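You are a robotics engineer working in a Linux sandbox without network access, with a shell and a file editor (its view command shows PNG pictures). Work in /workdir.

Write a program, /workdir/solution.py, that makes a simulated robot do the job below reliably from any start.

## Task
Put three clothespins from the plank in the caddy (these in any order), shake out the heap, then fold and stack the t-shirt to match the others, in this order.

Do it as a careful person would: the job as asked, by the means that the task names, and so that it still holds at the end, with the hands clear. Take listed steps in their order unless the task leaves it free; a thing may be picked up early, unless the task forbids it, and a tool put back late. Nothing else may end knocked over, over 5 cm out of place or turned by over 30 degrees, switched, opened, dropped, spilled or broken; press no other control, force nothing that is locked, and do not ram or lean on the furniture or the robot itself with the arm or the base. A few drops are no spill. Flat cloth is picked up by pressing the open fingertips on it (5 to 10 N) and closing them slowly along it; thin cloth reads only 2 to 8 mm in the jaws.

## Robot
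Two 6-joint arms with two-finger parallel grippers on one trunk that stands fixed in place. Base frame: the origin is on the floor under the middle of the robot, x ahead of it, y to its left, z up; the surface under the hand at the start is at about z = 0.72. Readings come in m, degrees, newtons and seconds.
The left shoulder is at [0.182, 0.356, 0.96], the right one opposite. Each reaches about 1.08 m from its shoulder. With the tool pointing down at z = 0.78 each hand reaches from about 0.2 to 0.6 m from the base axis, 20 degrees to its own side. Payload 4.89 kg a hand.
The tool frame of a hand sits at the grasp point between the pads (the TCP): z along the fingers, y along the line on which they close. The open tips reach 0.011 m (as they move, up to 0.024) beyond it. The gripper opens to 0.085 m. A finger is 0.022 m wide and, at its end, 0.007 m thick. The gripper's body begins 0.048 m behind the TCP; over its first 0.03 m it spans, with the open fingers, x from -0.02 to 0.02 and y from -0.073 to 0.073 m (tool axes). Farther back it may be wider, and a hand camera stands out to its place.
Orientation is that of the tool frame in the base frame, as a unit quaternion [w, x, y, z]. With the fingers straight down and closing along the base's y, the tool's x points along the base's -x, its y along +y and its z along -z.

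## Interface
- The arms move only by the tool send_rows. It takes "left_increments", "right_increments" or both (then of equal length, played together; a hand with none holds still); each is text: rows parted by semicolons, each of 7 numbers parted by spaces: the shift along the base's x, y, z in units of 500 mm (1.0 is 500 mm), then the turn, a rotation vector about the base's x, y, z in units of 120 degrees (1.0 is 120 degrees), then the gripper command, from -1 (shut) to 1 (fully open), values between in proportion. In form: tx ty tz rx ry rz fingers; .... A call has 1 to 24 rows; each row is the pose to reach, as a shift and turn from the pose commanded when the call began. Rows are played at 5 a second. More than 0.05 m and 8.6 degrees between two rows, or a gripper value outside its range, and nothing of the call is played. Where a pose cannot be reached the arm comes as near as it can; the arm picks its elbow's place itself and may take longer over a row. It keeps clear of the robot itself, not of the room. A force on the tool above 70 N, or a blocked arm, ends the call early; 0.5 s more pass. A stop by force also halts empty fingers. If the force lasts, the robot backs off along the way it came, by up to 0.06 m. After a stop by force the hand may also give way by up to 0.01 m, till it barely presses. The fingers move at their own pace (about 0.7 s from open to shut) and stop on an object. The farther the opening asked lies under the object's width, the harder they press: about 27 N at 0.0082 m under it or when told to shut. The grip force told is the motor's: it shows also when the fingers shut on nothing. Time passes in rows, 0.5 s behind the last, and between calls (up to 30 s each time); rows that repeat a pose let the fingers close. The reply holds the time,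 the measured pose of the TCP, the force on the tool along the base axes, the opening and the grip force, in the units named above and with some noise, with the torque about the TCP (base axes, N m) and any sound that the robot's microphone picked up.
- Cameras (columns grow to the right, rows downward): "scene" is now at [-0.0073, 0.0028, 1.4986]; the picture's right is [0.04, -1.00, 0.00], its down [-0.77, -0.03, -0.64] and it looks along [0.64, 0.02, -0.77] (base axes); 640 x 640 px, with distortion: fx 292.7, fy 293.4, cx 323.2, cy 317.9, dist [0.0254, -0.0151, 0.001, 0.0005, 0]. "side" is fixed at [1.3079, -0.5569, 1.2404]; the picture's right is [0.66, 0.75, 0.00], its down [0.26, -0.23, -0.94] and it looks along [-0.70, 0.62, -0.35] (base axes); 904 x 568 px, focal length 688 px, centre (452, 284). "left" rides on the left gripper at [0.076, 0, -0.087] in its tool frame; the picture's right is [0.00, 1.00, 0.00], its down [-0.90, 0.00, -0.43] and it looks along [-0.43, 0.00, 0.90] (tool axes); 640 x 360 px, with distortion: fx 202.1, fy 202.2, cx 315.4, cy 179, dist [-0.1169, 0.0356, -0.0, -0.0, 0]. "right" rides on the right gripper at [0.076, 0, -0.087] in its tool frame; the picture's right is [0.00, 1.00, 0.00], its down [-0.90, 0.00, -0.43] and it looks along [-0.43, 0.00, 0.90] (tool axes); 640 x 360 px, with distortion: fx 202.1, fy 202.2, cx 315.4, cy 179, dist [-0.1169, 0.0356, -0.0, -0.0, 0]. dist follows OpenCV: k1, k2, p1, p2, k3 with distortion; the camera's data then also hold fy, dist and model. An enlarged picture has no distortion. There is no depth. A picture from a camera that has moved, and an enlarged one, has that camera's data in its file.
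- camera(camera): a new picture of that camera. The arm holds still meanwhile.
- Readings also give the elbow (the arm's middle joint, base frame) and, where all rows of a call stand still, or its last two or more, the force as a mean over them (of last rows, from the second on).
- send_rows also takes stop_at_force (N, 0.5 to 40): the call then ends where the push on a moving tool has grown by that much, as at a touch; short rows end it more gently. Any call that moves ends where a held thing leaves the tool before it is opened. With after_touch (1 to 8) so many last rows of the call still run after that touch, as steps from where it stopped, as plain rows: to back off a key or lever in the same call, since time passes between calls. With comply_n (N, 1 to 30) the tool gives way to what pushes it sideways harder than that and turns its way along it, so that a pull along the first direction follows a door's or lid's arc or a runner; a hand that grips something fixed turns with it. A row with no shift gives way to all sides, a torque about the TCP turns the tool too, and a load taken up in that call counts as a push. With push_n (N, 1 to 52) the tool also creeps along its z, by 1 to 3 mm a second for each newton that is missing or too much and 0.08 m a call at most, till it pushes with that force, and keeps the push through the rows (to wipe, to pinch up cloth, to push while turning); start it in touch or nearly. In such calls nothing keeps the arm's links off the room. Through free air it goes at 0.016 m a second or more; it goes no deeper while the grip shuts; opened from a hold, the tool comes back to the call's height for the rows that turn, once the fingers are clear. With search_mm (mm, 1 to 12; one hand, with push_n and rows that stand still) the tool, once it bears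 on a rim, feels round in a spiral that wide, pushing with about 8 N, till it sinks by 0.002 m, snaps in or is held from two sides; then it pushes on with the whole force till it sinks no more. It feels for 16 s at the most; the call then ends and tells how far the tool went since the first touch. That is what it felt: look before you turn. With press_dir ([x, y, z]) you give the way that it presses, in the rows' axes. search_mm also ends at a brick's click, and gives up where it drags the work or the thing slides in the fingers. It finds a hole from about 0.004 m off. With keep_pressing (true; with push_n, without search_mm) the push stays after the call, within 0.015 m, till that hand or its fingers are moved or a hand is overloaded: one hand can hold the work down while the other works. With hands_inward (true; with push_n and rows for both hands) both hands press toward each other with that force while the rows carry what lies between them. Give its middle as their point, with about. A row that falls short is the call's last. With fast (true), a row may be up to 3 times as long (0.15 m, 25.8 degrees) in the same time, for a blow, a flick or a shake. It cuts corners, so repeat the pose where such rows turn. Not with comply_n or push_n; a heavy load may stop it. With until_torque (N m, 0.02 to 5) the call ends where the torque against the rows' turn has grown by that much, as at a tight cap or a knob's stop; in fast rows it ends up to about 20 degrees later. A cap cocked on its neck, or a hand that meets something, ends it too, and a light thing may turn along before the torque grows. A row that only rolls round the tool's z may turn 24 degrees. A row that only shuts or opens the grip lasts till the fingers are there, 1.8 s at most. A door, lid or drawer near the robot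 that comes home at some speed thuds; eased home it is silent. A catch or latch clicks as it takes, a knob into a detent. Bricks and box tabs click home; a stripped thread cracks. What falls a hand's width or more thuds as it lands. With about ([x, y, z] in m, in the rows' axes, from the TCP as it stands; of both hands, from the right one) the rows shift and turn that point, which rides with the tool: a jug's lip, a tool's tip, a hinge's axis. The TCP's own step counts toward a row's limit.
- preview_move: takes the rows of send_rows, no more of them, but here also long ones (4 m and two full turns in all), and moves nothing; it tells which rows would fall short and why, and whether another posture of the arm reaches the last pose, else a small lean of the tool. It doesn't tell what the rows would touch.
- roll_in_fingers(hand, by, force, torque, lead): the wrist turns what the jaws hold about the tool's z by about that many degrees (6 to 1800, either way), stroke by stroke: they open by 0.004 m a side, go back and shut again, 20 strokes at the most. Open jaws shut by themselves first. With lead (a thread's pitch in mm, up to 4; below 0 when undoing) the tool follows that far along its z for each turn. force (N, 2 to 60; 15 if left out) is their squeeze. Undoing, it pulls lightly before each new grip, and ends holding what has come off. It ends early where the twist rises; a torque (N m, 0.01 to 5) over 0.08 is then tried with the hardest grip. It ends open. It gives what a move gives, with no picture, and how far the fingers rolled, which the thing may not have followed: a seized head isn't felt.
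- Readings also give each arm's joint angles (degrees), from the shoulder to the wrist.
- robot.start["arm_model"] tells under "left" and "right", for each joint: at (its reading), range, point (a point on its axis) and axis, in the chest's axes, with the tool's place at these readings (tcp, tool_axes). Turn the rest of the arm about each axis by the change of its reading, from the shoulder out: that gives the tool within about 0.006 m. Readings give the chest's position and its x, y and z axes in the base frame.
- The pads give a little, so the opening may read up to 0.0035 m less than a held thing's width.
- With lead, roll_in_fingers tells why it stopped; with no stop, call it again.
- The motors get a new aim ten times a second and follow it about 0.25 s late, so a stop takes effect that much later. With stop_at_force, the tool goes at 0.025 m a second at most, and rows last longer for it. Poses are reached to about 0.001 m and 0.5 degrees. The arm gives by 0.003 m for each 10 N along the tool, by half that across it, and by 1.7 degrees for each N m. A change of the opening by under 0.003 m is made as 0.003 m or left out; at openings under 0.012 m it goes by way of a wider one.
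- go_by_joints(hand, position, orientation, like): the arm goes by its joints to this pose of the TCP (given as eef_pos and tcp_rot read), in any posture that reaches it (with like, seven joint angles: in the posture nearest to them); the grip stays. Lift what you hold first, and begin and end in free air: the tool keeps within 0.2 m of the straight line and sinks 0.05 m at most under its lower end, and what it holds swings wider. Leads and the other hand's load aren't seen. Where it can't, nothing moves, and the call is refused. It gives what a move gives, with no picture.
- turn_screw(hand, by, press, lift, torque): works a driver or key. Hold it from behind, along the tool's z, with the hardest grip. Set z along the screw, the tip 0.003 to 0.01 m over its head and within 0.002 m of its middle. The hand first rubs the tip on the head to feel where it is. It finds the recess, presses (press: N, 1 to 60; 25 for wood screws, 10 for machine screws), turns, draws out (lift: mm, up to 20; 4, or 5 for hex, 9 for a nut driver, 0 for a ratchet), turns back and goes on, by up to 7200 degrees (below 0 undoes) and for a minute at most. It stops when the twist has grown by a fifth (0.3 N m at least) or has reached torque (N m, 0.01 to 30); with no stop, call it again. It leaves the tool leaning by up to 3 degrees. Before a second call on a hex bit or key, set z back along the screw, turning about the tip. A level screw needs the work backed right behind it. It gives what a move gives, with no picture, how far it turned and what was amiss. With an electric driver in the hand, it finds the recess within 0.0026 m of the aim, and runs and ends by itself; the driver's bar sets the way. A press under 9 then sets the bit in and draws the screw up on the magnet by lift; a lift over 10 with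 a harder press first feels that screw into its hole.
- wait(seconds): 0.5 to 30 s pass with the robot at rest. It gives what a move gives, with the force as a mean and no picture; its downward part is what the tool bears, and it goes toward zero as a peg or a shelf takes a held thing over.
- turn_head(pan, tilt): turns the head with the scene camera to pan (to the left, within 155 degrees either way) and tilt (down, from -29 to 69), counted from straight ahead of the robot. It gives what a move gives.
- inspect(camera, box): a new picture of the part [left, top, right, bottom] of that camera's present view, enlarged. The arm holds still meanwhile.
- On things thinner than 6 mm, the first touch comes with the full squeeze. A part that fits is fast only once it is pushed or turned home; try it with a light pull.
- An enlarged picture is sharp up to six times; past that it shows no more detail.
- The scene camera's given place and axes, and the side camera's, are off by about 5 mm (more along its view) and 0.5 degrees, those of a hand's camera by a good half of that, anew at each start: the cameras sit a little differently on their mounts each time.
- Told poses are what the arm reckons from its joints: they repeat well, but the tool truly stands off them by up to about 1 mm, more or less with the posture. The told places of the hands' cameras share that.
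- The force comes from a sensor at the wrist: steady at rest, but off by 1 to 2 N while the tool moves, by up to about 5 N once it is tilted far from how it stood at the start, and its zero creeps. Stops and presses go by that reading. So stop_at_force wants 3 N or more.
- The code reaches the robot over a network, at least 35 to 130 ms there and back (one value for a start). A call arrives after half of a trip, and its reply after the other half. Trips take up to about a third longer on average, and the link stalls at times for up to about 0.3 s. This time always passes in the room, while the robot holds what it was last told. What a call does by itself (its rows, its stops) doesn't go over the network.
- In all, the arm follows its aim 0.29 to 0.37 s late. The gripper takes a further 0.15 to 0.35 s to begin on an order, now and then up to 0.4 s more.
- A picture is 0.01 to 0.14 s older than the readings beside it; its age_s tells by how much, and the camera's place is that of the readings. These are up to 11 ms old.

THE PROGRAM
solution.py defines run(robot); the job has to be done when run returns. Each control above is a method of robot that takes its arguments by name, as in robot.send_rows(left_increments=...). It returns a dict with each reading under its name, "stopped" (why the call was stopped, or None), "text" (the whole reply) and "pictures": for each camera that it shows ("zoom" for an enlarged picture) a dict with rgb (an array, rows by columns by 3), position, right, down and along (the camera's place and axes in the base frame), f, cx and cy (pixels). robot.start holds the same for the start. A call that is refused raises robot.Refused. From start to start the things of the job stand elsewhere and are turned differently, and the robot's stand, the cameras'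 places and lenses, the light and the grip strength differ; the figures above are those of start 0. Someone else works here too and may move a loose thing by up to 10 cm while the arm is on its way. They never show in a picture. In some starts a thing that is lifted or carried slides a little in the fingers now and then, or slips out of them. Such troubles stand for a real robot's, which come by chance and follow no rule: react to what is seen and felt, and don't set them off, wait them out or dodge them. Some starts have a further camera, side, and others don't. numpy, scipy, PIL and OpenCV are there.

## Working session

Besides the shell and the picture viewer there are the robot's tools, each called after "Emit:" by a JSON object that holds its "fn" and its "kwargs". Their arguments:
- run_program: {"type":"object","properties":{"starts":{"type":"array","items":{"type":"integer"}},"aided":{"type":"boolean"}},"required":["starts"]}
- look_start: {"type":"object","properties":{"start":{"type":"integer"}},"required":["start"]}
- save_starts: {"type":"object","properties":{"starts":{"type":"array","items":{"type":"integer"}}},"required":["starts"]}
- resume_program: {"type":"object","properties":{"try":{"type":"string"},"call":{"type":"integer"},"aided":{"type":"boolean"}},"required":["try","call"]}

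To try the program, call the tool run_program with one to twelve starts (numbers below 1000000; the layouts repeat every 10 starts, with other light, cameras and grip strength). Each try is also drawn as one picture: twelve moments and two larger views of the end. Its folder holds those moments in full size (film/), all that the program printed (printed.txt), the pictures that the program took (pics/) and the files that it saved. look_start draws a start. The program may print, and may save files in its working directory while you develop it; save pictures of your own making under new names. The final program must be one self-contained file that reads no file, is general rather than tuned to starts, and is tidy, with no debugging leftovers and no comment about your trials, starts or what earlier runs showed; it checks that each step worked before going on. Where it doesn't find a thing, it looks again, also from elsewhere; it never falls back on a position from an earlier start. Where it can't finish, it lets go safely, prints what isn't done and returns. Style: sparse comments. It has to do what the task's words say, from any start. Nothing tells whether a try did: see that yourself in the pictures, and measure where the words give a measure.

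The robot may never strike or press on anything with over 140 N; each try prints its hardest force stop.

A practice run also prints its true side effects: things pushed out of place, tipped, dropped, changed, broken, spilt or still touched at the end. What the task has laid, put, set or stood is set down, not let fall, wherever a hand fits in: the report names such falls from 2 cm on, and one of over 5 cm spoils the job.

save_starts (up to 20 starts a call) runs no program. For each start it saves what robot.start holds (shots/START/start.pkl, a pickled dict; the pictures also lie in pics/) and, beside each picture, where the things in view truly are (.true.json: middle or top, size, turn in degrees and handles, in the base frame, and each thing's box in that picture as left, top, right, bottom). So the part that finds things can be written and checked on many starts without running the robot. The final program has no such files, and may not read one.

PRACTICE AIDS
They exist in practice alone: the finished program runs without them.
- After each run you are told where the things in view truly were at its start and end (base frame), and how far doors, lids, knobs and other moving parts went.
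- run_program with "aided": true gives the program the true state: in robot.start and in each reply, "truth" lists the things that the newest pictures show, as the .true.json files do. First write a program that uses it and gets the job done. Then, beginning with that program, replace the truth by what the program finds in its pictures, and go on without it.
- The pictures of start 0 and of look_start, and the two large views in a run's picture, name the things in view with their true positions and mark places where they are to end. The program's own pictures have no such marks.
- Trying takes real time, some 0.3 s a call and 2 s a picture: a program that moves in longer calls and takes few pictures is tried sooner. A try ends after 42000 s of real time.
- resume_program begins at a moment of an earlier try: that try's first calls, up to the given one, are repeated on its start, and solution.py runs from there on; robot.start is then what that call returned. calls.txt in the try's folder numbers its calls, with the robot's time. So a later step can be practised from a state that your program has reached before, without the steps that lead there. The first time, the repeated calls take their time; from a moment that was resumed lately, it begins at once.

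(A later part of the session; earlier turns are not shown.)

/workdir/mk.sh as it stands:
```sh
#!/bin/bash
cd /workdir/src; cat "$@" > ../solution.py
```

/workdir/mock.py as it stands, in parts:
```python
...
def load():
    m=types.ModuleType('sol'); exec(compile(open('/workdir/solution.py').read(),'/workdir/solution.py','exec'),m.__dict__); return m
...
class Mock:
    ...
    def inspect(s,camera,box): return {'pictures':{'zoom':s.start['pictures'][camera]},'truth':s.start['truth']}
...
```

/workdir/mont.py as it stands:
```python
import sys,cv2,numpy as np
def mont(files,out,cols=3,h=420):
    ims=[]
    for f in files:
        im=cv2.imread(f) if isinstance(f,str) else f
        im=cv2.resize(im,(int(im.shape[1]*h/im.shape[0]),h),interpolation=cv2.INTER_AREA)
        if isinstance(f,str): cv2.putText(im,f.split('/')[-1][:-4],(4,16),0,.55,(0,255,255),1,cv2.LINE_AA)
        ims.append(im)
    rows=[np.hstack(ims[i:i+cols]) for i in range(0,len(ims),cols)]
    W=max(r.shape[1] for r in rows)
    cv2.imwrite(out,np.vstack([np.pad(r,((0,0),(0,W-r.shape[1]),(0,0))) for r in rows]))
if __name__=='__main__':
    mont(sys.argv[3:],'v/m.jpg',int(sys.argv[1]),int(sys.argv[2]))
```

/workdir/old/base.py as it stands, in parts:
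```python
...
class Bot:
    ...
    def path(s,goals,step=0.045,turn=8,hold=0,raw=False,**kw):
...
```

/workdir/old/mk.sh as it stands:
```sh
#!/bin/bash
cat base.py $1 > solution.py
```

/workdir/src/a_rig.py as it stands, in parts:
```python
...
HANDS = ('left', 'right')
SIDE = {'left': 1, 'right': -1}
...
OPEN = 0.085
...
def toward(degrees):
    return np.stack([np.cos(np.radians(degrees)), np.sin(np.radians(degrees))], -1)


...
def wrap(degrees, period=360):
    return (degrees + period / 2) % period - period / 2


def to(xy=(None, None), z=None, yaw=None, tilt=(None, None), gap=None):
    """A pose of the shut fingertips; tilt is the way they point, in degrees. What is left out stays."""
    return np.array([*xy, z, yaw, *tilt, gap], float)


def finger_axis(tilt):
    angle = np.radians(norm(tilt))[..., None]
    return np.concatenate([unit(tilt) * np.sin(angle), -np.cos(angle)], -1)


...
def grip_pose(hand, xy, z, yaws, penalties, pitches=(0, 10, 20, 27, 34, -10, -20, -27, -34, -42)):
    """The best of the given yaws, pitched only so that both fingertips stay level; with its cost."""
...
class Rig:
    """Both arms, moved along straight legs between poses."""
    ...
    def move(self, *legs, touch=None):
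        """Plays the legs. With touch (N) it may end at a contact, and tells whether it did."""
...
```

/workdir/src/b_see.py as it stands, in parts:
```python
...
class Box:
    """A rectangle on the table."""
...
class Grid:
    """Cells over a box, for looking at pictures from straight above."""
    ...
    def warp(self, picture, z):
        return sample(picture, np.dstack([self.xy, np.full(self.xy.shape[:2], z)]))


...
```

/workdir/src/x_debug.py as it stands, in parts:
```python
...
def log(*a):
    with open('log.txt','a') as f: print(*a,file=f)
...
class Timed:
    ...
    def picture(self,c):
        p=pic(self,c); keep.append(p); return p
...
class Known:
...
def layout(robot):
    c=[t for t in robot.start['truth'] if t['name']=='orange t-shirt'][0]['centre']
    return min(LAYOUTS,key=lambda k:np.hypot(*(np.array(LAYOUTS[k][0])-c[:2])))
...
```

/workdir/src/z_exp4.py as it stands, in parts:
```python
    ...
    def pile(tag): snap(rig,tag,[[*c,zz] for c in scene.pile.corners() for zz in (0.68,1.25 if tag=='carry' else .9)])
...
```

View /workdir/v/m.jpg

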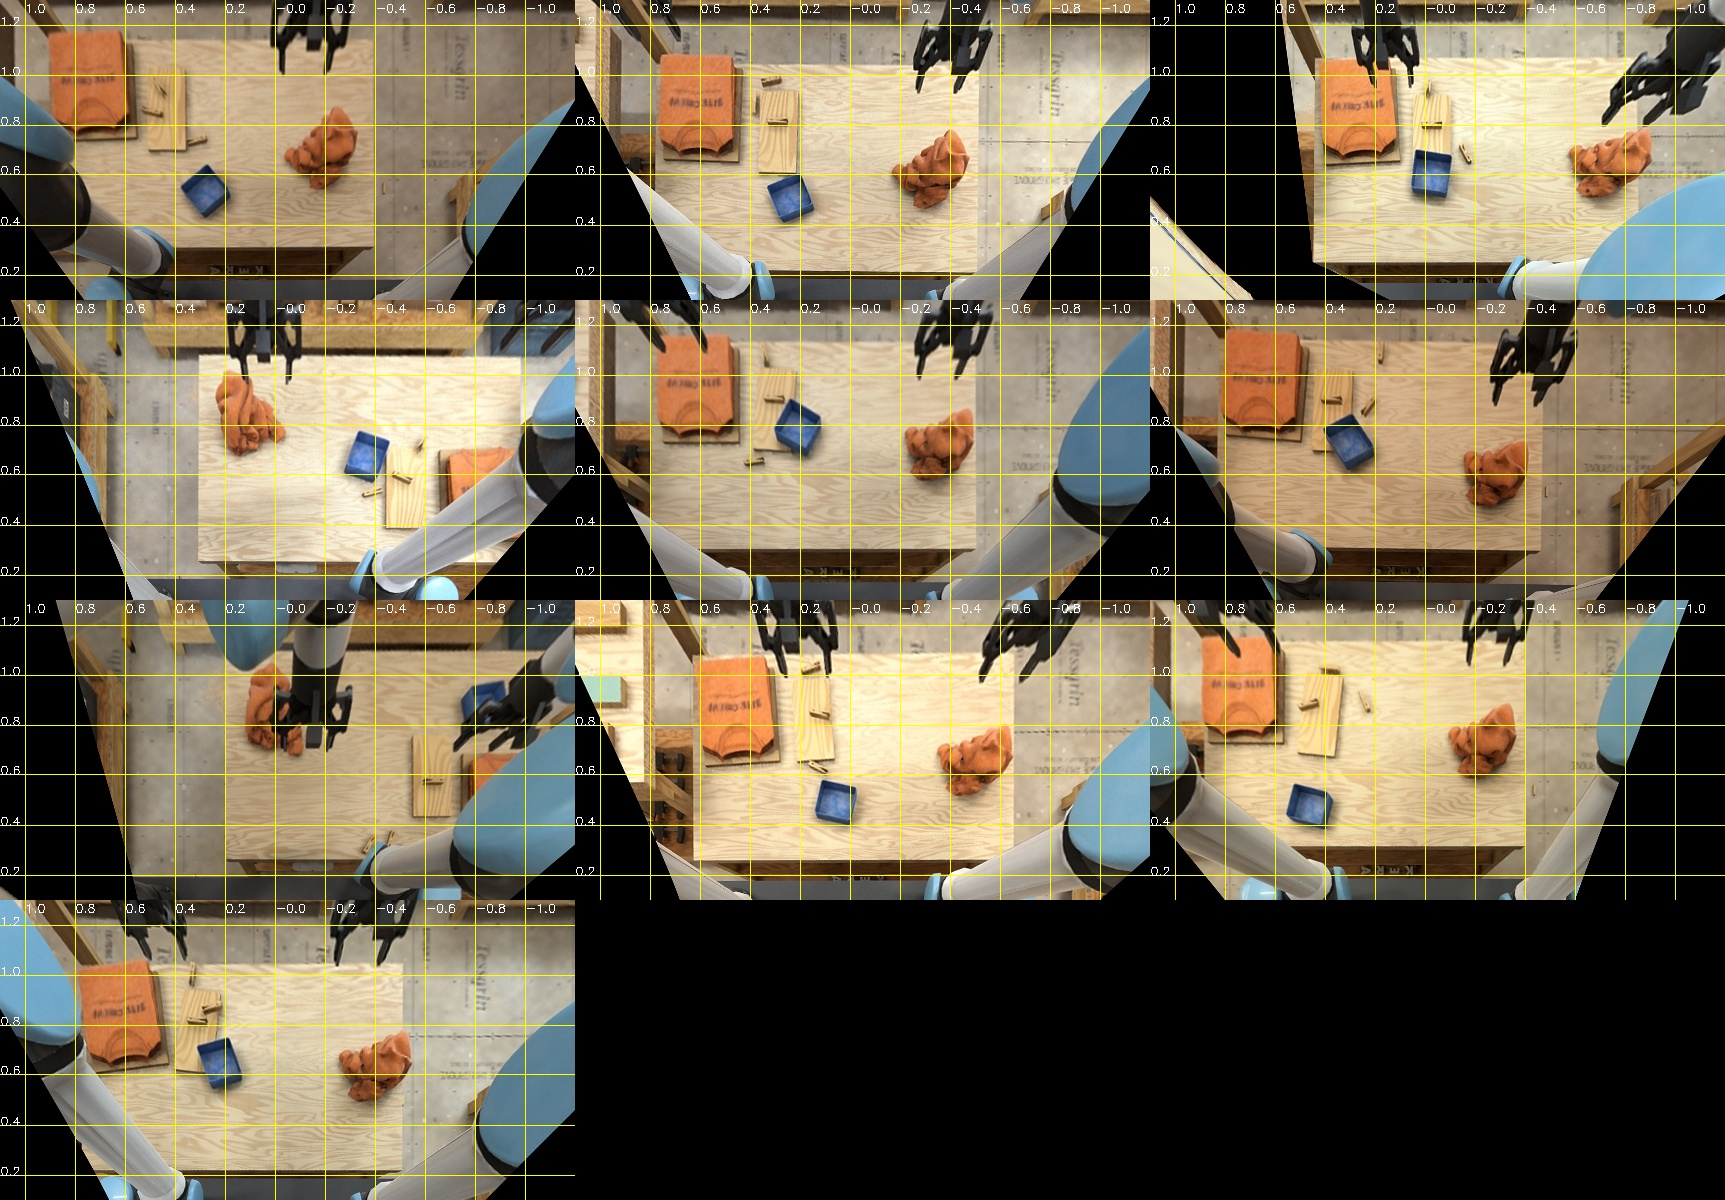

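```bash
cd /workdir; cat > src/z_exp9.py <<'E'
def run(robot):
    import json
    k=layout(robot); robot=Timed(robot); rig=Rig(robot); S=Known(k); names=[]
    h='left' if S.pile.centre[1]>S.heap[1] else 'right'; s=SIDE[h]
    def pic(c,tag,box=None):
        p=rig.picture(c) if box is None else robot.inspect(camera=c,box=box)['pictures']['zoom']
        import pickle; pickle.dump((p,robot.truth),open(tag+'.pkl','wb')); return p
    rig.move({q:to((0.5,0.33*SIDE[q]),1.36,0,(8,0),OPEN) for q in HANDS})
    pic('left','high_l'); pic('right','high_r'); pic('scene','high_s')
    seen={}
    for i,dx in enumerate((-0.13,0.1)):
        xy=S.plank.centre+[dx,0]; yaw=90*s
        rig.move({h:to(xy+[0,-0.02*s],1.12,yaw,(0,0),OPEN)})
        pic(h,'mid%d'%i); pic(h,'midz%d'%i,[130,0,510,230])
        for t in robot.truth:
            if t['name']=='clothespin': seen[tuple(t['centre'][:2])]=t
    for i,t in enumerate(seen.values()):
        xy=np.array(t['centre'][:2]); ys=wrap(t['yaw'],180)+np.array([-180,0,180])
        p,c=grip_pose(h,xy,0.725,ys,np.zeros(3)); log('pin',t,p,c)
        back=-finger_axis(p[4:6])
        for j,(d,side) in enumerate(((0.16,0.03),(0.1,-0.03))):
            q=p[:3]+d*back
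            rig.move({h:to(q[:2]+side*toward(p[3]+90),q[2],p[3],p[4:6],OPEN)}); pic(h,'pin%d_%d'%(i,j))
        rig.move({h:to(z=0.95)})
    rig.move({h:to(S.caddy.centre,0.95,0,(0,0),OPEN)}); pic(h,'caddy')
    rig.move({h:to(z=1.1)},{h:to(S.pile.centre-[0.03,0],1.15,0,(0,0),OPEN)}); pic(h,'pile')
    log(robot.start['text'] if 'text' in robot.start else '')
E
./mk.sh a_rig.py b_see.py x_debug.py z_exp9.py; cat > /tmp/t.py <<'E'
import sys; sys.path.insert(0,'/workdir')
from mock import *
os.makedirs('/tmp/mock',exist_ok=True); os.chdir('/tmp/mock')
for n in range(10):
    os.system('rm -f /tmp/mock/*'); print(n); m=load(); m.run(Mock(n))
E
python3 /tmp/t.py
```

```text
0
1
2
3
4
5
6
7
8
9
```

Emit:
{"fn": "run_program", "kwargs": {"starts": [0,1,2,3,4,5,6,7,8,9,13,16], "aided": true}}

```text
start 0: the program ran to its end; ended at 26 s after 29 calls; force stops 0; side effects: none; picture: runs/013_start0/film.png
truly, at the start (base frame, m): clothespin middle [0.734, 0.301, 0.728], turned -76.0 degrees; peg tub top [0.521, 0.262, 0.724], turned -140.0 degrees; clothespin middle [0.834, 0.469, 0.742], turned -104.0 degrees; clothespin middle [0.934, 0.444, 0.742], turned 33.0 degrees; orange t-shirt middle [0.668, -0.204, 0.764], its own corners (two of the hem, then the upper outer ends) [[0.751, -0.159, 0.724], [0.666, -0.226, 0.722], [0.692, -0.054, 0.732], [0.755, -0.232, 0.721]], the middle of its top edge [0.554, -0.218, 0.724], 12% lying open
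truly, at the end (base frame, m): clothespin middle [0.734, 0.301, 0.728], turned -76.0 degrees; peg tub top [0.521, 0.262, 0.724], turned -140.0 degrees; clothespin middle [0.834, 0.469, 0.742], turned -104.0 degrees; clothespin middle [0.934, 0.444, 0.742], turned 33.0 degrees; orange t-shirt middle [0.668, -0.204, 0.764], its own corners (two of the hem, then the upper outer ends) [[0.751, -0.159, 0.724], [0.666, -0.226, 0.722], [0.692, -0.054, 0.732], [0.755, -0.232, 0.721]], the middle of its top edge [0.554, -0.218, 0.724], 12% lying open; folded orange t-shirt middle [0.933, 0.692, 0.763], turned 94.0 degrees; folded orange t-shirt middle [0.916, 0.696, 0.743], turned 91.0 degrees; shirt board middle [0.924, 0.696, 0.727], turned 92.0 degrees

start 1: the program ran to its end; ended at 24 s after 29 calls; force stops 0; side effects: none; picture: runs/013_start1/film.png
truly, at the start (base frame, m): clothespin middle [0.789, 0.293, 0.742], turned 89.0 degrees; peg tub top [0.489, 0.235, 0.724], turned 23.0 degrees; clothespin middle [0.968, 0.325, 0.728], turned -77.0 degrees; clothespin middle [0.875, 0.389, 0.729], turned 176.0 degrees; orange t-shirt middle [0.589, -0.317, 0.764], its own corners (two of the hem, then the upper outer ends) [[0.677, -0.282, 0.724], [0.585, -0.339, 0.722], [0.628, -0.171, 0.732], [0.673, -0.354, 0.721]], the middle of its top edge [0.474, -0.32, 0.724], 12% lying open; plank middle [0.759, 0.293, 0.727], turned 89.0 degrees; folded orange t-shirt middle [0.838, 0.592, 0.763], turned 90.0 degrees; folded orange t-shirt middle [0.821, 0.601, 0.743], turned 87.0 degrees; caddy middle [0.489, 0.235, 0.742], turned 23.0 degrees; shirt board middle [0.83, 0.596, 0.727], turned 88.0 degrees
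truly, at the end (base frame, m): clothespin middle [0.789, 0.293, 0.742], turned 89.0 degrees; peg tub top [0.489, 0.235, 0.724], turned 23.0 degrees; clothespin middle [0.968, 0.325, 0.728], turned -77.0 degrees; clothespin middle [0.875, 0.389, 0.729], turned 176.0 degrees; orange t-shirt middle [0.589, -0.317, 0.764], its own corners (two of the hem, then the upper outer ends) [[0.677, -0.282, 0.724], [0.585, -0.339, 0.722], [0.628, -0.171, 0.732], [0.673, -0.354, 0.721]], the middle of its top edge [0.474, -0.32, 0.724], 12% lying open; folded orange t-shirt middle [0.838, 0.592, 0.763], turned 90.0 degrees; folded orange t-shirt middle [0.821, 0.601, 0.743], turned 87.0 degrees; shirt board middle [0.83, 0.596, 0.727], turned 88.0 degrees

start 2: the program ran to its end; ended at 25 s after 29 calls; force stops 0; side effects: none; picture: runs/013_start2/film.png
truly, at the start (base frame, m): clothespin middle [0.796, -0.028, 0.742], turned 90.0 degrees; peg tub top [0.593, -0.027, 0.736], turned 172.0 degrees; clothespin middle [0.953, -0.016, 0.736], turned -4.0 degrees; clothespin middle [0.693, -0.163, 0.728], turned -152.0 degrees; orange t-shirt middle [0.626, -0.714, 0.764], its own corners (two of the hem, then the upper outer ends) [[0.72, -0.718, 0.724], [0.613, -0.731, 0.722], [0.723, -0.597, 0.732], [0.686, -0.782, 0.721]], the middle of its top edge [0.521, -0.667, 0.724], 12% lying open; caddy middle [0.59, -0.027, 0.754], turned 172.0 degrees; plank middle [0.766, -0.028, 0.727], turned 90.0 degrees; folded orange t-shirt middle [0.851, 0.253, 0.763], turned 94.0 degrees; folded orange t-shirt middle [0.834, 0.255, 0.743], turned 91.0 degrees; shirt board middle [0.842, 0.256, 0.727], turned 93.0 degrees
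truly, at the end (base frame, m): clothespin middle [0.796, -0.028, 0.742], turned 90.0 degrees; peg tub top [0.593, -0.027, 0.736], turned 172.0 degrees; clothespin middle [0.953, -0.016, 0.736], turned -4.0 degrees; clothespin middle [0.693, -0.163, 0.728], turned -152.0 degrees; orange t-shirt middle [0.626, -0.714, 0.764], its own corners (two of the hem, then the upper outer ends) [[0.72, -0.718, 0.724], [0.613, -0.731, 0.722], [0.723, -0.597, 0.732], [0.686, -0.782, 0.721]], the middle of its top edge [0.521, -0.667, 0.724], 12% lying open; folded orange t-shirt middle [0.851, 0.253, 0.763], turned 94.0 degrees; folded orange t-shirt middle [0.834, 0.255, 0.743], turned 91.0 degrees; shirt board middle [0.842, 0.256, 0.727], turned 93.0 degrees

start 3: the program ran to its end; ended at 25 s after 29 calls; force stops 0; side effects: none; picture: runs/013_start3/film.png
truly, at the start (base frame, m): clothespin middle [0.579, -0.501, 0.742], turned 66.0 degrees; peg tub top [0.655, -0.36, 0.724], turned -108.0 degrees; clothespin middle [0.528, -0.391, 0.728], turned 105.0 degrees; clothespin middle [0.716, -0.582, 0.739], turned -31.0 degrees; orange t-shirt middle [0.785, 0.112, 0.764], its own corners (two of the hem, then the upper outer ends) [[0.697, 0.078, 0.724], [0.789, 0.134, 0.722], [0.744, -0.034, 0.732], [0.702, 0.15, 0.721]], the middle of its top edge [0.9, 0.113, 0.724], 12% lying open; plank middle [0.545, -0.52, 0.727], turned -90.0 degrees; caddy middle [0.655, -0.36, 0.742], turned -108.0 degrees; folded orange t-shirt middle [0.508, -0.81, 0.763], turned -87.0 degrees; folded orange t-shirt middle [0.525, -0.814, 0.743], turned -89.0 degrees
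truly, at the end (base frame, m): clothespin middle [0.579, -0.501, 0.742], turned 66.0 degrees; peg tub top [0.655, -0.36, 0.724], turned -108.0 degrees; clothespin middle [0.528, -0.391, 0.728], turned 105.0 degrees; clothespin middle [0.716, -0.582, 0.739], turned -31.0 degrees; orange t-shirt middle [0.785, 0.112, 0.764], its own corners (two of the hem, then the upper outer ends) [[0.697, 0.078, 0.724], [0.789, 0.134, 0.722], [0.744, -0.034, 0.732], [0.702, 0.15, 0.721]], the middle of its top edge [0.9, 0.113, 0.724], 12% lying open; folded orange t-shirt middle [0.508, -0.81, 0.763], turned -87.0 degrees; folded orange t-shirt middle [0.525, -0.814, 0.743], turned -89.0 degrees; lipping strip middle [0.4, -1.15, 0.909], turned 90.0 degrees; shirt board middle [0.516, -0.813, 0.727], turned -88.0 degrees

start 4: the program ran to its end; ended at 25 s after 29 calls; force stops 0; side effects: none; picture: runs/013_start4/film.png
truly, at the start (base frame, m): clothespin middle [0.657, 0.379, 0.728], turned 98.0 degrees; peg tub top [0.762, 0.198, 0.734], turned 64.0 degrees; clothespin middle [1.083, 0.337, 0.728], turned 11.0 degrees; clothespin middle [0.89, 0.293, 0.742], turned 86.0 degrees; orange t-shirt middle [0.687, -0.353, 0.764], its own corners (two of the hem, then the upper outer ends) [[0.781, -0.362, 0.724], [0.673, -0.37, 0.722], [0.789, -0.241, 0.732], [0.743, -0.424, 0.721]], the middle of its top edge [0.584, -0.302, 0.724], 12% lying open; caddy middle [0.762, 0.195, 0.753], turned 64.0 degrees; plank middle [0.86, 0.295, 0.727], turned 86.0 degrees
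truly, at the end (base frame, m): clothespin middle [0.657, 0.379, 0.728], turned 98.0 degrees; peg tub top [0.762, 0.198, 0.734], turned 64.0 degrees; clothespin middle [1.083, 0.337, 0.728], turned 11.0 degrees; clothespin middle [0.89, 0.293, 0.742], turned 86.0 degrees; orange t-shirt middle [0.687, -0.353, 0.764], its own corners (two of the hem, then the upper outer ends) [[0.781, -0.362, 0.724], [0.673, -0.37, 0.722], [0.789, -0.241, 0.732], [0.743, -0.424, 0.721]], the middle of its top edge [0.584, -0.302, 0.724], 12% lying open; folded orange t-shirt middle [0.925, 0.583, 0.763], turned 91.0 degrees; folded orange t-shirt middle [0.907, 0.59, 0.743], turned 89.0 degrees; shirt board middle [0.916, 0.587, 0.727], turned 90.0 degrees

start 5: the program ran to its end; ended at 25 s after 29 calls; force stops 0; side effects: none; picture: runs/013_start5/film.png
truly, at the start (base frame, m): clothespin middle [1.087, 0.194, 0.728], turned 176.0 degrees; peg tub top [0.701, 0.302, 0.737], turned 126.0 degrees; clothespin middle [0.873, 0.238, 0.728], turned -36.0 degrees; clothespin middle [0.88, 0.38, 0.742], turned 89.0 degrees; orange t-shirt middle [0.586, -0.268, 0.764], its own corners (two of the hem, then the upper outer ends) [[0.679, -0.284, 0.724], [0.571, -0.284, 0.722], [0.697, -0.164, 0.732], [0.637, -0.343, 0.721]], the middle of its top edge [0.488, -0.209, 0.724], 12% lying open
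truly, at the end (base frame, m): clothespin middle [1.087, 0.194, 0.728], turned 176.0 degrees; peg tub top [0.701, 0.302, 0.737], turned 126.0 degrees; clothespin middle [0.873, 0.238, 0.728], turned -36.0 degrees; clothespin middle [0.88, 0.38, 0.742], turned 89.0 degrees; orange t-shirt middle [0.586, -0.268, 0.764], its own corners (two of the hem, then the upper outer ends) [[0.679, -0.284, 0.724], [0.571, -0.284, 0.722], [0.697, -0.164, 0.732], [0.637, -0.343, 0.721]], the middle of its top edge [0.488, -0.209, 0.724], 12% lying open; folded orange t-shirt middle [0.931, 0.637, 0.763], turned 87.0 degrees; folded orange t-shirt middle [0.915, 0.649, 0.743], turned 85.0 degrees; shirt board middle [0.923, 0.642, 0.727], turned 86.0 degrees

start 6: the program ran to its end; ended at 21 s after 29 calls; force stops 0; side effects: none; picture: runs/013_start6/film.png
truly, at the start (base frame, m): clothespin middle [0.311, -0.368, 0.728], turned 148.0 degrees; clothespin middle [0.326, -0.452, 0.728], turned 164.0 degrees; clothespin middle [0.551, -0.615, 0.742], turned -89.0 degrees; orange t-shirt middle [0.784, 0.017, 0.764], its own corners (two of the hem, then the upper outer ends) [[0.692, 0.039, 0.724], [0.8, 0.032, 0.722], [0.668, -0.08, 0.732], [0.738, 0.095, 0.721]], the middle of its top edge [0.879, -0.048, 0.724], 12% lying open; plank middle [0.581, -0.614, 0.727], turned -89.0 degrees; folded orange t-shirt middle [0.474, -0.88, 0.763], turned -89.0 degrees
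truly, at the end (base frame, m): clothespin middle [0.311, -0.368, 0.728], turned 148.0 degrees; peg tub top [0.835, -0.808, 0.724], turned 100.0 degrees; clothespin middle [0.326, -0.452, 0.728], turned 164.0 degrees; clothespin middle [0.551, -0.615, 0.742], turned -89.0 degrees; orange t-shirt middle [0.784, 0.017, 0.764], its own corners (two of the hem, then the upper outer ends) [[0.692, 0.039, 0.724], [0.8, 0.032, 0.722], [0.668, -0.08, 0.732], [0.738, 0.095, 0.721]], the middle of its top edge [0.879, -0.048, 0.724], 12% lying open; folded orange t-shirt middle [0.474, -0.88, 0.763], turned -89.0 degrees; folded orange t-shirt middle [0.492, -0.887, 0.743], turned -91.0 degrees; shirt board middle [0.482, -0.884, 0.727], turned -90.0 degrees

start 7: the program ran to its end; ended at 26 s after 29 calls; force stops 0; side effects: none; picture: runs/013_start7/film.png
truly, at the start (base frame, m): clothespin middle [0.631, 0.135, 0.728], turned 63.0 degrees; peg tub top [0.48, 0.06, 0.724], turned -13.0 degrees; clothespin middle [1.026, 0.162, 0.728], turned 108.0 degrees; clothespin middle [0.831, 0.126, 0.742], turned 75.0 degrees; orange t-shirt middle [0.627, -0.486, 0.764], its own corners (two of the hem, then the upper outer ends) [[0.721, -0.486, 0.724], [0.614, -0.504, 0.722], [0.719, -0.365, 0.732], [0.689, -0.552, 0.721]], the middle of its top edge [0.52, -0.443, 0.724], 12% lying open; caddy middle [0.48, 0.06, 0.742], turned -13.0 degrees
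truly, at the end (base frame, m): clothespin middle [0.631, 0.135, 0.728], turned 63.0 degrees; peg tub top [0.48, 0.06, 0.724], turned -13.0 degrees; clothespin middle [1.026, 0.162, 0.728], turned 108.0 degrees; clothespin middle [0.831, 0.126, 0.742], turned 75.0 degrees; orange t-shirt middle [0.627, -0.486, 0.764], its own corners (two of the hem, then the upper outer ends) [[0.721, -0.486, 0.724], [0.614, -0.504, 0.722], [0.719, -0.365, 0.732], [0.689, -0.552, 0.721]], the middle of its top edge [0.52, -0.443, 0.724], 12% lying open; folded orange t-shirt middle [0.841, 0.444, 0.763], turned 95.0 degrees; folded orange t-shirt middle [0.825, 0.446, 0.743], turned 92.0 degrees; shirt board middle [0.833, 0.448, 0.727], turned 94.0 degrees

start 8: the program ran to its end; ended at 23 s after 29 calls; force stops 0; side effects: none; picture: runs/013_start8/film.png
truly, at the start (base frame, m): clothespin middle [1.018, 0.379, 0.729], turned -94.0 degrees; peg tub top [0.458, 0.45, 0.724], turned -15.0 degrees; clothespin middle [0.862, 0.458, 0.742], turned 105.0 degrees; clothespin middle [0.888, 0.24, 0.728], turned -157.0 degrees; orange t-shirt middle [0.693, -0.237, 0.764], its own corners (two of the hem, then the upper outer ends) [[0.788, -0.236, 0.724], [0.681, -0.256, 0.722], [0.783, -0.115, 0.732], [0.757, -0.302, 0.721]], the middle of its top edge [0.586, -0.198, 0.724], 12% lying open; caddy middle [0.458, 0.45, 0.742], turned -15.0 degrees; plank middle [0.834, 0.417, 0.727], turned 84.0 degrees
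truly, at the end (base frame, m): clothespin middle [1.018, 0.379, 0.729], turned -94.0 degrees; peg tub top [0.458, 0.45, 0.724], turned -15.0 degrees; clothespin middle [0.862, 0.458, 0.742], turned 105.0 degrees; clothespin middle [0.888, 0.24, 0.728], turned -157.0 degrees; orange t-shirt middle [0.693, -0.237, 0.764], its own corners (two of the hem, then the upper outer ends) [[0.788, -0.236, 0.724], [0.681, -0.256, 0.722], [0.783, -0.115, 0.732], [0.757, -0.302, 0.721]], the middle of its top edge [0.586, -0.198, 0.724], 12% lying open; folded orange t-shirt middle [0.917, 0.71, 0.763], turned 91.0 degrees; folded orange t-shirt middle [0.899, 0.717, 0.743], turned 88.0 degrees; shirt board middle [0.909, 0.714, 0.727], turned 90.0 degrees; lipping strip middle [1.0, 1.05, 0.909], turned -90.0 degrees

start 9: the program ran to its end; ended at 23 s after 29 calls; force stops 0; side effects: none; picture: runs/013_start9/film.png
truly, at the start (base frame, m): clothespin middle [0.997, 0.338, 0.728], turned -7.0 degrees; peg tub top [0.617, 0.221, 0.734], turned -69.0 degrees; clothespin middle [0.846, 0.253, 0.742], turned -74.0 degrees; clothespin middle [0.794, 0.314, 0.742], turned 83.0 degrees; orange t-shirt middle [0.596, -0.39, 0.764], its own corners (two of the hem, then the upper outer ends) [[0.691, -0.389, 0.724], [0.584, -0.409, 0.722], [0.686, -0.268, 0.732], [0.66, -0.455, 0.721]], the middle of its top edge [0.489, -0.351, 0.724], 12% lying open; caddy middle [0.617, 0.219, 0.752], turned -69.0 degrees; plank middle [0.764, 0.318, 0.727], turned 83.0 degrees; folded orange t-shirt middle [0.812, 0.601, 0.763], turned 98.0 degrees; folded orange t-shirt middle [0.796, 0.598, 0.743], turned 96.0 degrees; shirt board middle [0.804, 0.604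, 0.727], turned 97.0 degrees
truly, at the end (base frame, m): clothespin middle [0.997, 0.338, 0.728], turned -7.0 degrees; peg tub top [0.617, 0.221, 0.734], turned -69.0 degrees; clothespin middle [0.846, 0.253, 0.742], turned -74.0 degrees; clothespin middle [0.794, 0.314, 0.742], turned 83.0 degrees; orange t-shirt middle [0.596, -0.39, 0.764], its own corners (two of the hem, then the upper outer ends) [[0.691, -0.389, 0.724], [0.584, -0.409, 0.722], [0.686, -0.268, 0.732], [0.66, -0.455, 0.721]], the middle of its top edge [0.489, -0.351, 0.724], 12% lying open; folded orange t-shirt middle [0.812, 0.601, 0.763], turned 98.0 degrees; folded orange t-shirt middle [0.796, 0.598, 0.743], turned 96.0 degrees; shirt board middle [0.804, 0.604, 0.727], turned 97.0 degrees

start 13: the program ran to its end; ended at 24 s after 29 calls; force stops 0; side effects: none; picture: runs/013_start13/film.png
truly, at the start (base frame, m): clothespin middle [0.579, -0.501, 0.742], turned 66.0 degrees; peg tub top [0.655, -0.36, 0.724], turned -108.0 degrees; clothespin middle [0.528, -0.391, 0.728], turned 105.0 degrees; clothespin middle [0.716, -0.582, 0.739], turned -31.0 degrees; orange t-shirt middle [0.785, 0.112, 0.764], its own corners (two of the hem, then the upper outer ends) [[0.697, 0.078, 0.724], [0.789, 0.134, 0.722], [0.744, -0.034, 0.732], [0.702, 0.15, 0.721]], the middle of its top edge [0.9, 0.113, 0.724], 12% lying open; plank middle [0.545, -0.52, 0.727], turned -90.0 degrees; caddy middle [0.655, -0.36, 0.742], turned -108.0 degrees
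truly, at the end (base frame, m): clothespin middle [0.579, -0.501, 0.742], turned 66.0 degrees; peg tub top [0.655, -0.36, 0.724], turned -108.0 degrees; clothespin middle [0.528, -0.391, 0.728], turned 105.0 degrees; clothespin middle [0.716, -0.582, 0.739], turned -31.0 degrees; orange t-shirt middle [0.785, 0.112, 0.764], its own corners (two of the hem, then the upper outer ends) [[0.697, 0.078, 0.724], [0.789, 0.134, 0.722], [0.744, -0.034, 0.732], [0.702, 0.15, 0.721]], the middle of its top edge [0.9, 0.113, 0.724], 12% lying open; folded orange t-shirt middle [0.508, -0.81, 0.763], turned -87.0 degrees; folded orange t-shirt middle [0.525, -0.814, 0.743], turned -89.0 degrees; lipping strip middle [0.4, -1.15, 0.909], turned 90.0 degrees; shirt board middle [0.516, -0.813, 0.727], turned -88.0 degrees

start 16: the program ran to its end; ended at 22 s after 29 calls; force stops 0; side effects: none; picture: runs/013_start16/film.png
truly, at the start (base frame, m): clothespin middle [0.311, -0.368, 0.728], turned 148.0 degrees; peg tub top [0.835, -0.808, 0.724], turned 100.0 degrees; clothespin middle [0.326, -0.452, 0.728], turned 164.0 degrees; clothespin middle [0.551, -0.615, 0.742], turned -89.0 degrees; orange t-shirt middle [0.784, 0.017, 0.764], its own corners (two of the hem, then the upper outer ends) [[0.692, 0.039, 0.724], [0.8, 0.032, 0.722], [0.668, -0.08, 0.732], [0.738, 0.095, 0.721]], the middle of its top edge [0.879, -0.048, 0.724], 12% lying open
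truly, at the end (base frame, m): clothespin middle [0.311, -0.368, 0.728], turned 148.0 degrees; peg tub top [0.835, -0.808, 0.724], turned 100.0 degrees; clothespin middle [0.326, -0.452, 0.728], turned 164.0 degrees; clothespin middle [0.551, -0.615, 0.742], turned -89.0 degrees; orange t-shirt middle [0.784, 0.017, 0.764], its own corners (two of the hem, then the upper outer ends) [[0.692, 0.039, 0.724], [0.8, 0.032, 0.722], [0.668, -0.08, 0.732], [0.738, 0.095, 0.721]], the middle of its top edge [0.879, -0.048, 0.724], 12% lying open; folded orange t-shirt middle [0.474, -0.88, 0.763], turned -89.0 degrees; folded orange t-shirt middle [0.492, -0.887, 0.743], turned -91.0 degrees; shirt board middle [0.482, -0.884, 0.727], turned -90.0 degrees
```

```bash
cd /workdir; cat > ld.py <<'E'
import pickle,glob,os,sys,types,numpy as np,cv2
from mont import mont
def mod(*files):
    m=types.ModuleType('sol'); exec(compile(''.join(open('/workdir/src/'+f).read() for f in files),'sol','exec'),m.__dict__); return m
def pk(run,tag): return pickle.load(open(f'/workdir/runs/{run}/{tag}.pkl','rb'))
ST=[0,1,2,3,4,5,6,7,8,9,13,16]
E
ls runs/013_start0; python3 -c "
from ld import *
ims=[]
for s in (0,3,6):
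    for t in ('high_l','high_r','high_s'): ims.append(pk(f'013_start{s}',t)[0]['rgb'][...,::-1].copy())
mont(ims,'v/m.jpg',3,360)
ims=[pk(f'013_start{s}','midz%d'%(s%2))[0]['rgb'][...,::-1].copy() for s in range(10)]; print(ims[0].shape)
mont(ims,'v/m2.jpg',3,380)"
```

```text
caddy.pkl
calls.txt
film
film.png
high_l.pkl
high_r.pkl
high_s.pkl
log.txt
mid0.pkl
mid1.pkl
midz0.pkl
midz1.pkl
pics
pile.pkl
pin0_0.pkl
pin0_1.pkl
pin1_0.pkl
pin1_1.pkl
pin2_0.pkl
pin2_1.pkl
printed.txt
solution.py
(358, 640, 3)
```

View /workdir/v/m.jpg

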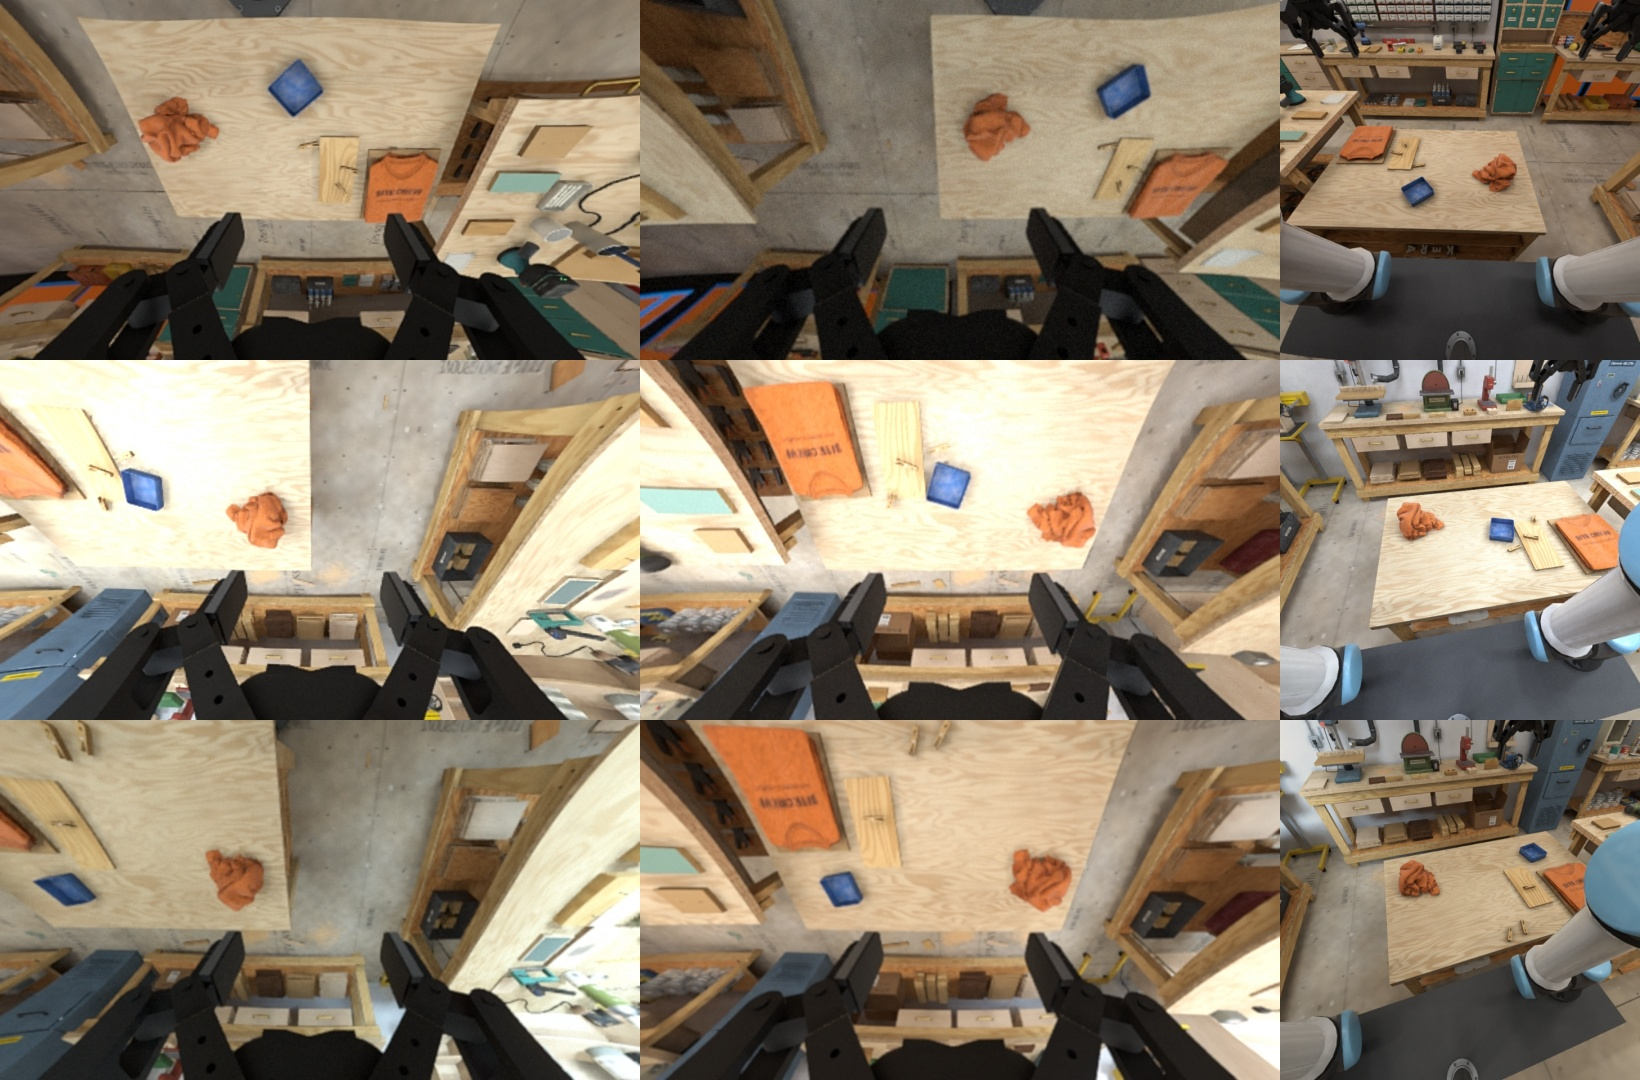

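View /workdir/v/m2.jpg

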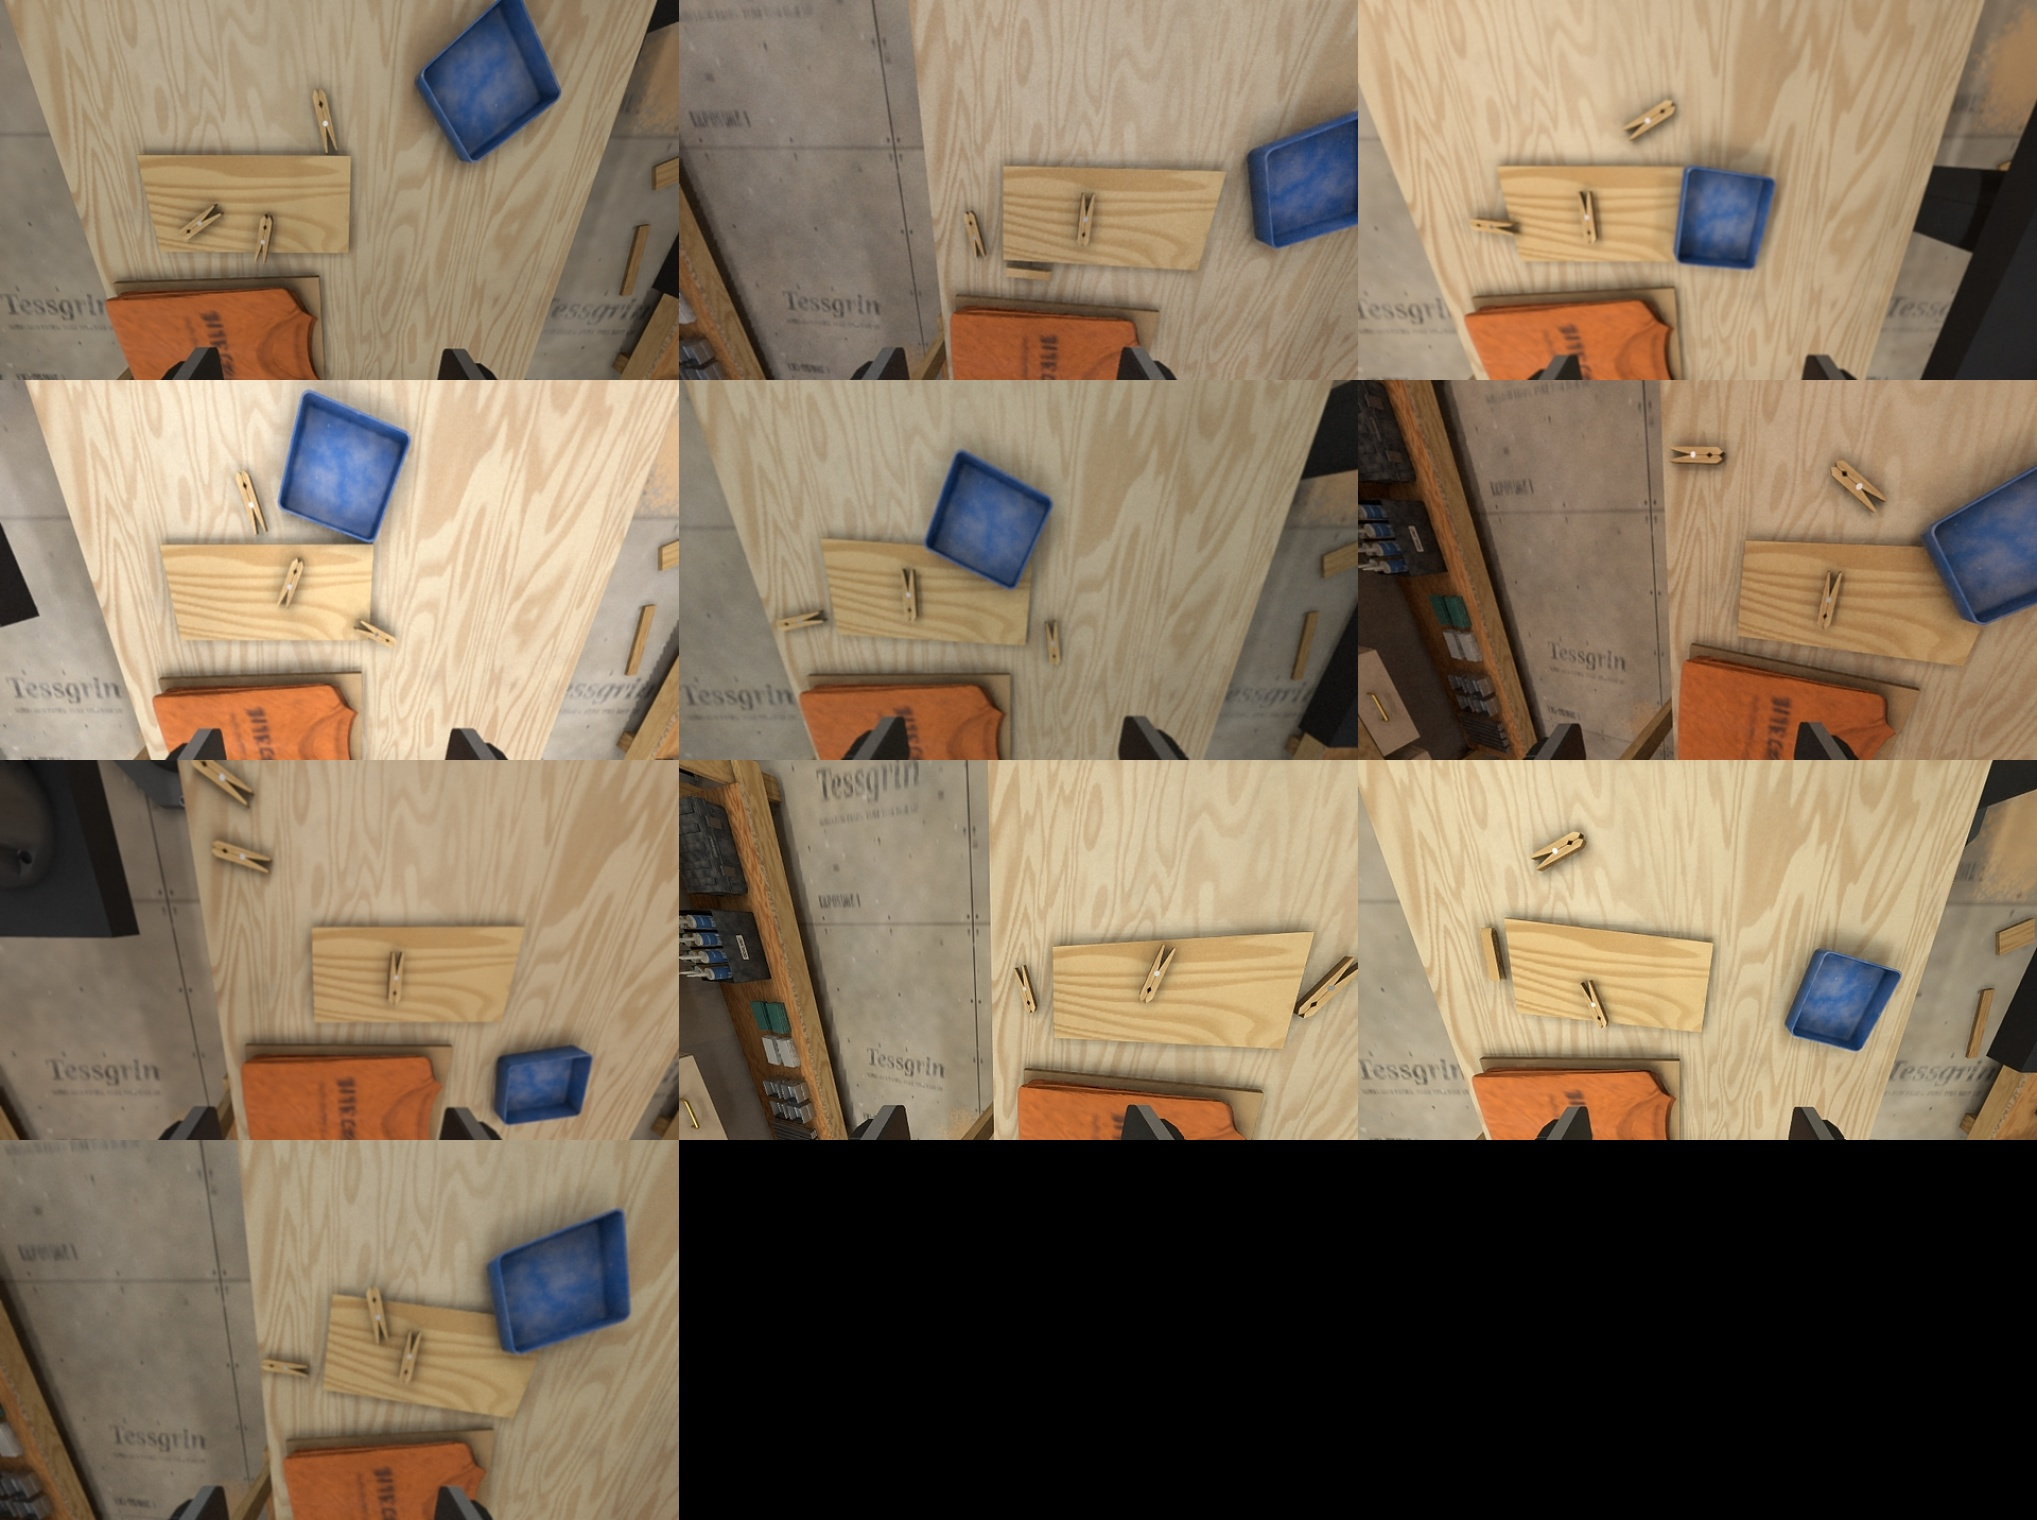

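```bash
cd /workdir; cat > /tmp/p1.py <<'E'
import sys; sys.path.insert(0,'/workdir')
from ld import *
m=mod('a_rig.py','b_see.py'); ims=[]
for s in range(10):
    run=f'013_start{s}'; seen={}
    for t in ('midz0','midz1'):
        for q in pk(run,t)[1]:
            if q['name']=='clothespin': seen[tuple(q['centre'][:2])]=q
    for i,q in enumerate(seen.values()):
        g=m.Grid(m.Box(q['centre'][:2],m.toward(q['yaw']),.13,.07),.001); z=q['centre'][2]+.008
        ims.append(np.hstack([g.warp(pk(run,t)[0],z).astype(np.uint8)[...,::-1] for t in ('midz0','midz1',f'pin{i}_0',f'pin{i}_1')]))
mont(ims,'/workdir/v/m.jpg',6,140)
E
python3 /tmp/p1.py; grep -h "^pin" runs/013_start[1458]/log.txt | cut -c1-40,130-260; grep -h "send" runs/013_start5/log.txt | cut -c1-150
```

```text
pin {'name': 'clothespin', 'centre': [0.0.734, 0.75]} [  0.789   0.293   0.725 -91.     -0.     -0.        nan] 0.0
pin {'name': 'clothespin', 'centre': [0.[0.72, 0.736]} [  0.968   0.325   0.727 -77.      2.25   -9.744     nan] 10.0
pin {'name': 'clothespin', 'centre': [0. [0.72, 0.738]} [ 0.875  0.389  0.725 -4.     0.    -0.       nan] 0.0
pin {'name': 'clothespin', 'centre': [0.0.72, 0.736]} [  0.657   0.379   0.725 -82.      0.     -0.        nan] 0.0
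pin {'name': 'clothespin', 'centre': [1.0.72, 0.736]} [ 1.083  0.337  0.731 11.    33.375  6.488    nan] 38.68011764760351
pin {'name': 'clothespin', 'centre': [0..734, 0.75]} [  0.89    0.293   0.725 -94.     -0.     -0.        nan] 0.0
pin {'name': 'clothespin', 'centre': [1.[0.72, 0.736]} [ 1.087  0.194  0.731 -4.    33.917 -2.372    nan] 137.24590098074836
pin {'name': 'clothespin', 'centre': [0.[0.72, 0.736]} [  0.873   0.238   0.725 -36.      0.     -0.        nan] 0.0
pin {'name': 'clothespin', 'centre': [0.734, 0.75]} [  0.88    0.38    0.725 -91.     -0.     -0.        nan] 0.0
pin {'name': 'clothespin', 'centre': [1. [0.72, 0.738]} [  1.018   0.379   0.725 -94.     -0.     -0.        nan] 870.7139235681593
pin {'name': 'clothespin', 'centre': [0.[0.734, 0.75]} [  0.862   0.458   0.725 -75.      0.     -0.        nan] 0.0
pin {'name': 'clothespin', 'centre': [0.[0.72, 0.736]} [ 0.888  0.24   0.725 23.     0.     0.       nan] 0.0
  [1 send w6 t0.0+2.0] rows 5 l [0.496 0.329 1.384] F[-0.4 -0.5  0.3] g0.0853/0 r [ 0.496 -0.331  1.384] F[ 0.7 -0.3 -0.5] g0.0853/0
  [5 send w7 t2.0+2.0] rows 5 l [0.719 0.354 1.144] F[-0.2 -0.1  0.6] g0.0853/0
  [8 send w6 t4.0+2.3] rows 2 l [0.941 0.355 1.144] F[ 0.2 -0.2  0.1] g0.0853/0
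  [11 send w7 t6.3+3.0] rows 6 l [0.986 0.231 0.883] F[-0.1 -0.7  0.9] g0.0853/0
  [13 send w2 t9.3+1.1] rows 1 l [1.015 0.169 0.833] F[-0.6 -0.6  0.4] g0.0853/0
  [15 send w3 t10.4+1.4] rows 2 l [1.016 0.169 0.97 ] F[ 0.1 -1.2  0.6] g0.0853/0
  [16 send w3 t11.8+1.4] rows 3 l [0.89  0.263 0.909] F[0.2 0.  0.2] g0.0853/0
  [18 send w2 t13.2+1.0] rows 1 l [0.856 0.214 0.849] F[-0.2  0.3  0.6] g0.0853/0
  [20 send w3 t14.2+1.2] rows 1 l [0.855 0.214 0.974] F[-0.2 -0.1  0.3] g0.0853/0
  [21 send w5 t15.4+2.2] rows 3 l [0.91  0.378 0.91 ] F[-0.4  0.5 -0.3] g0.0853/0
  [23 send w2 t17.6+1.0] rows 1 l [0.85  0.379 0.85 ] F[0.1 0.1 0.4] g0.0853/0
  [25 send w4 t18.6+1.9] rows 1 l [0.85  0.38  0.973] F[0.1 0.2 0.1] g0.0853/0
  [26 send w6 t20.5+1.8] rows 5 l [0.701 0.299 0.973] F[-0.1  0.1  0.1] g0.0853/0
  [28 send w6 t22.3+2.2] rows 6 l [0.892 0.628 1.171] F[ 0.1 -0.2 -0.1] g0.0853/0
```

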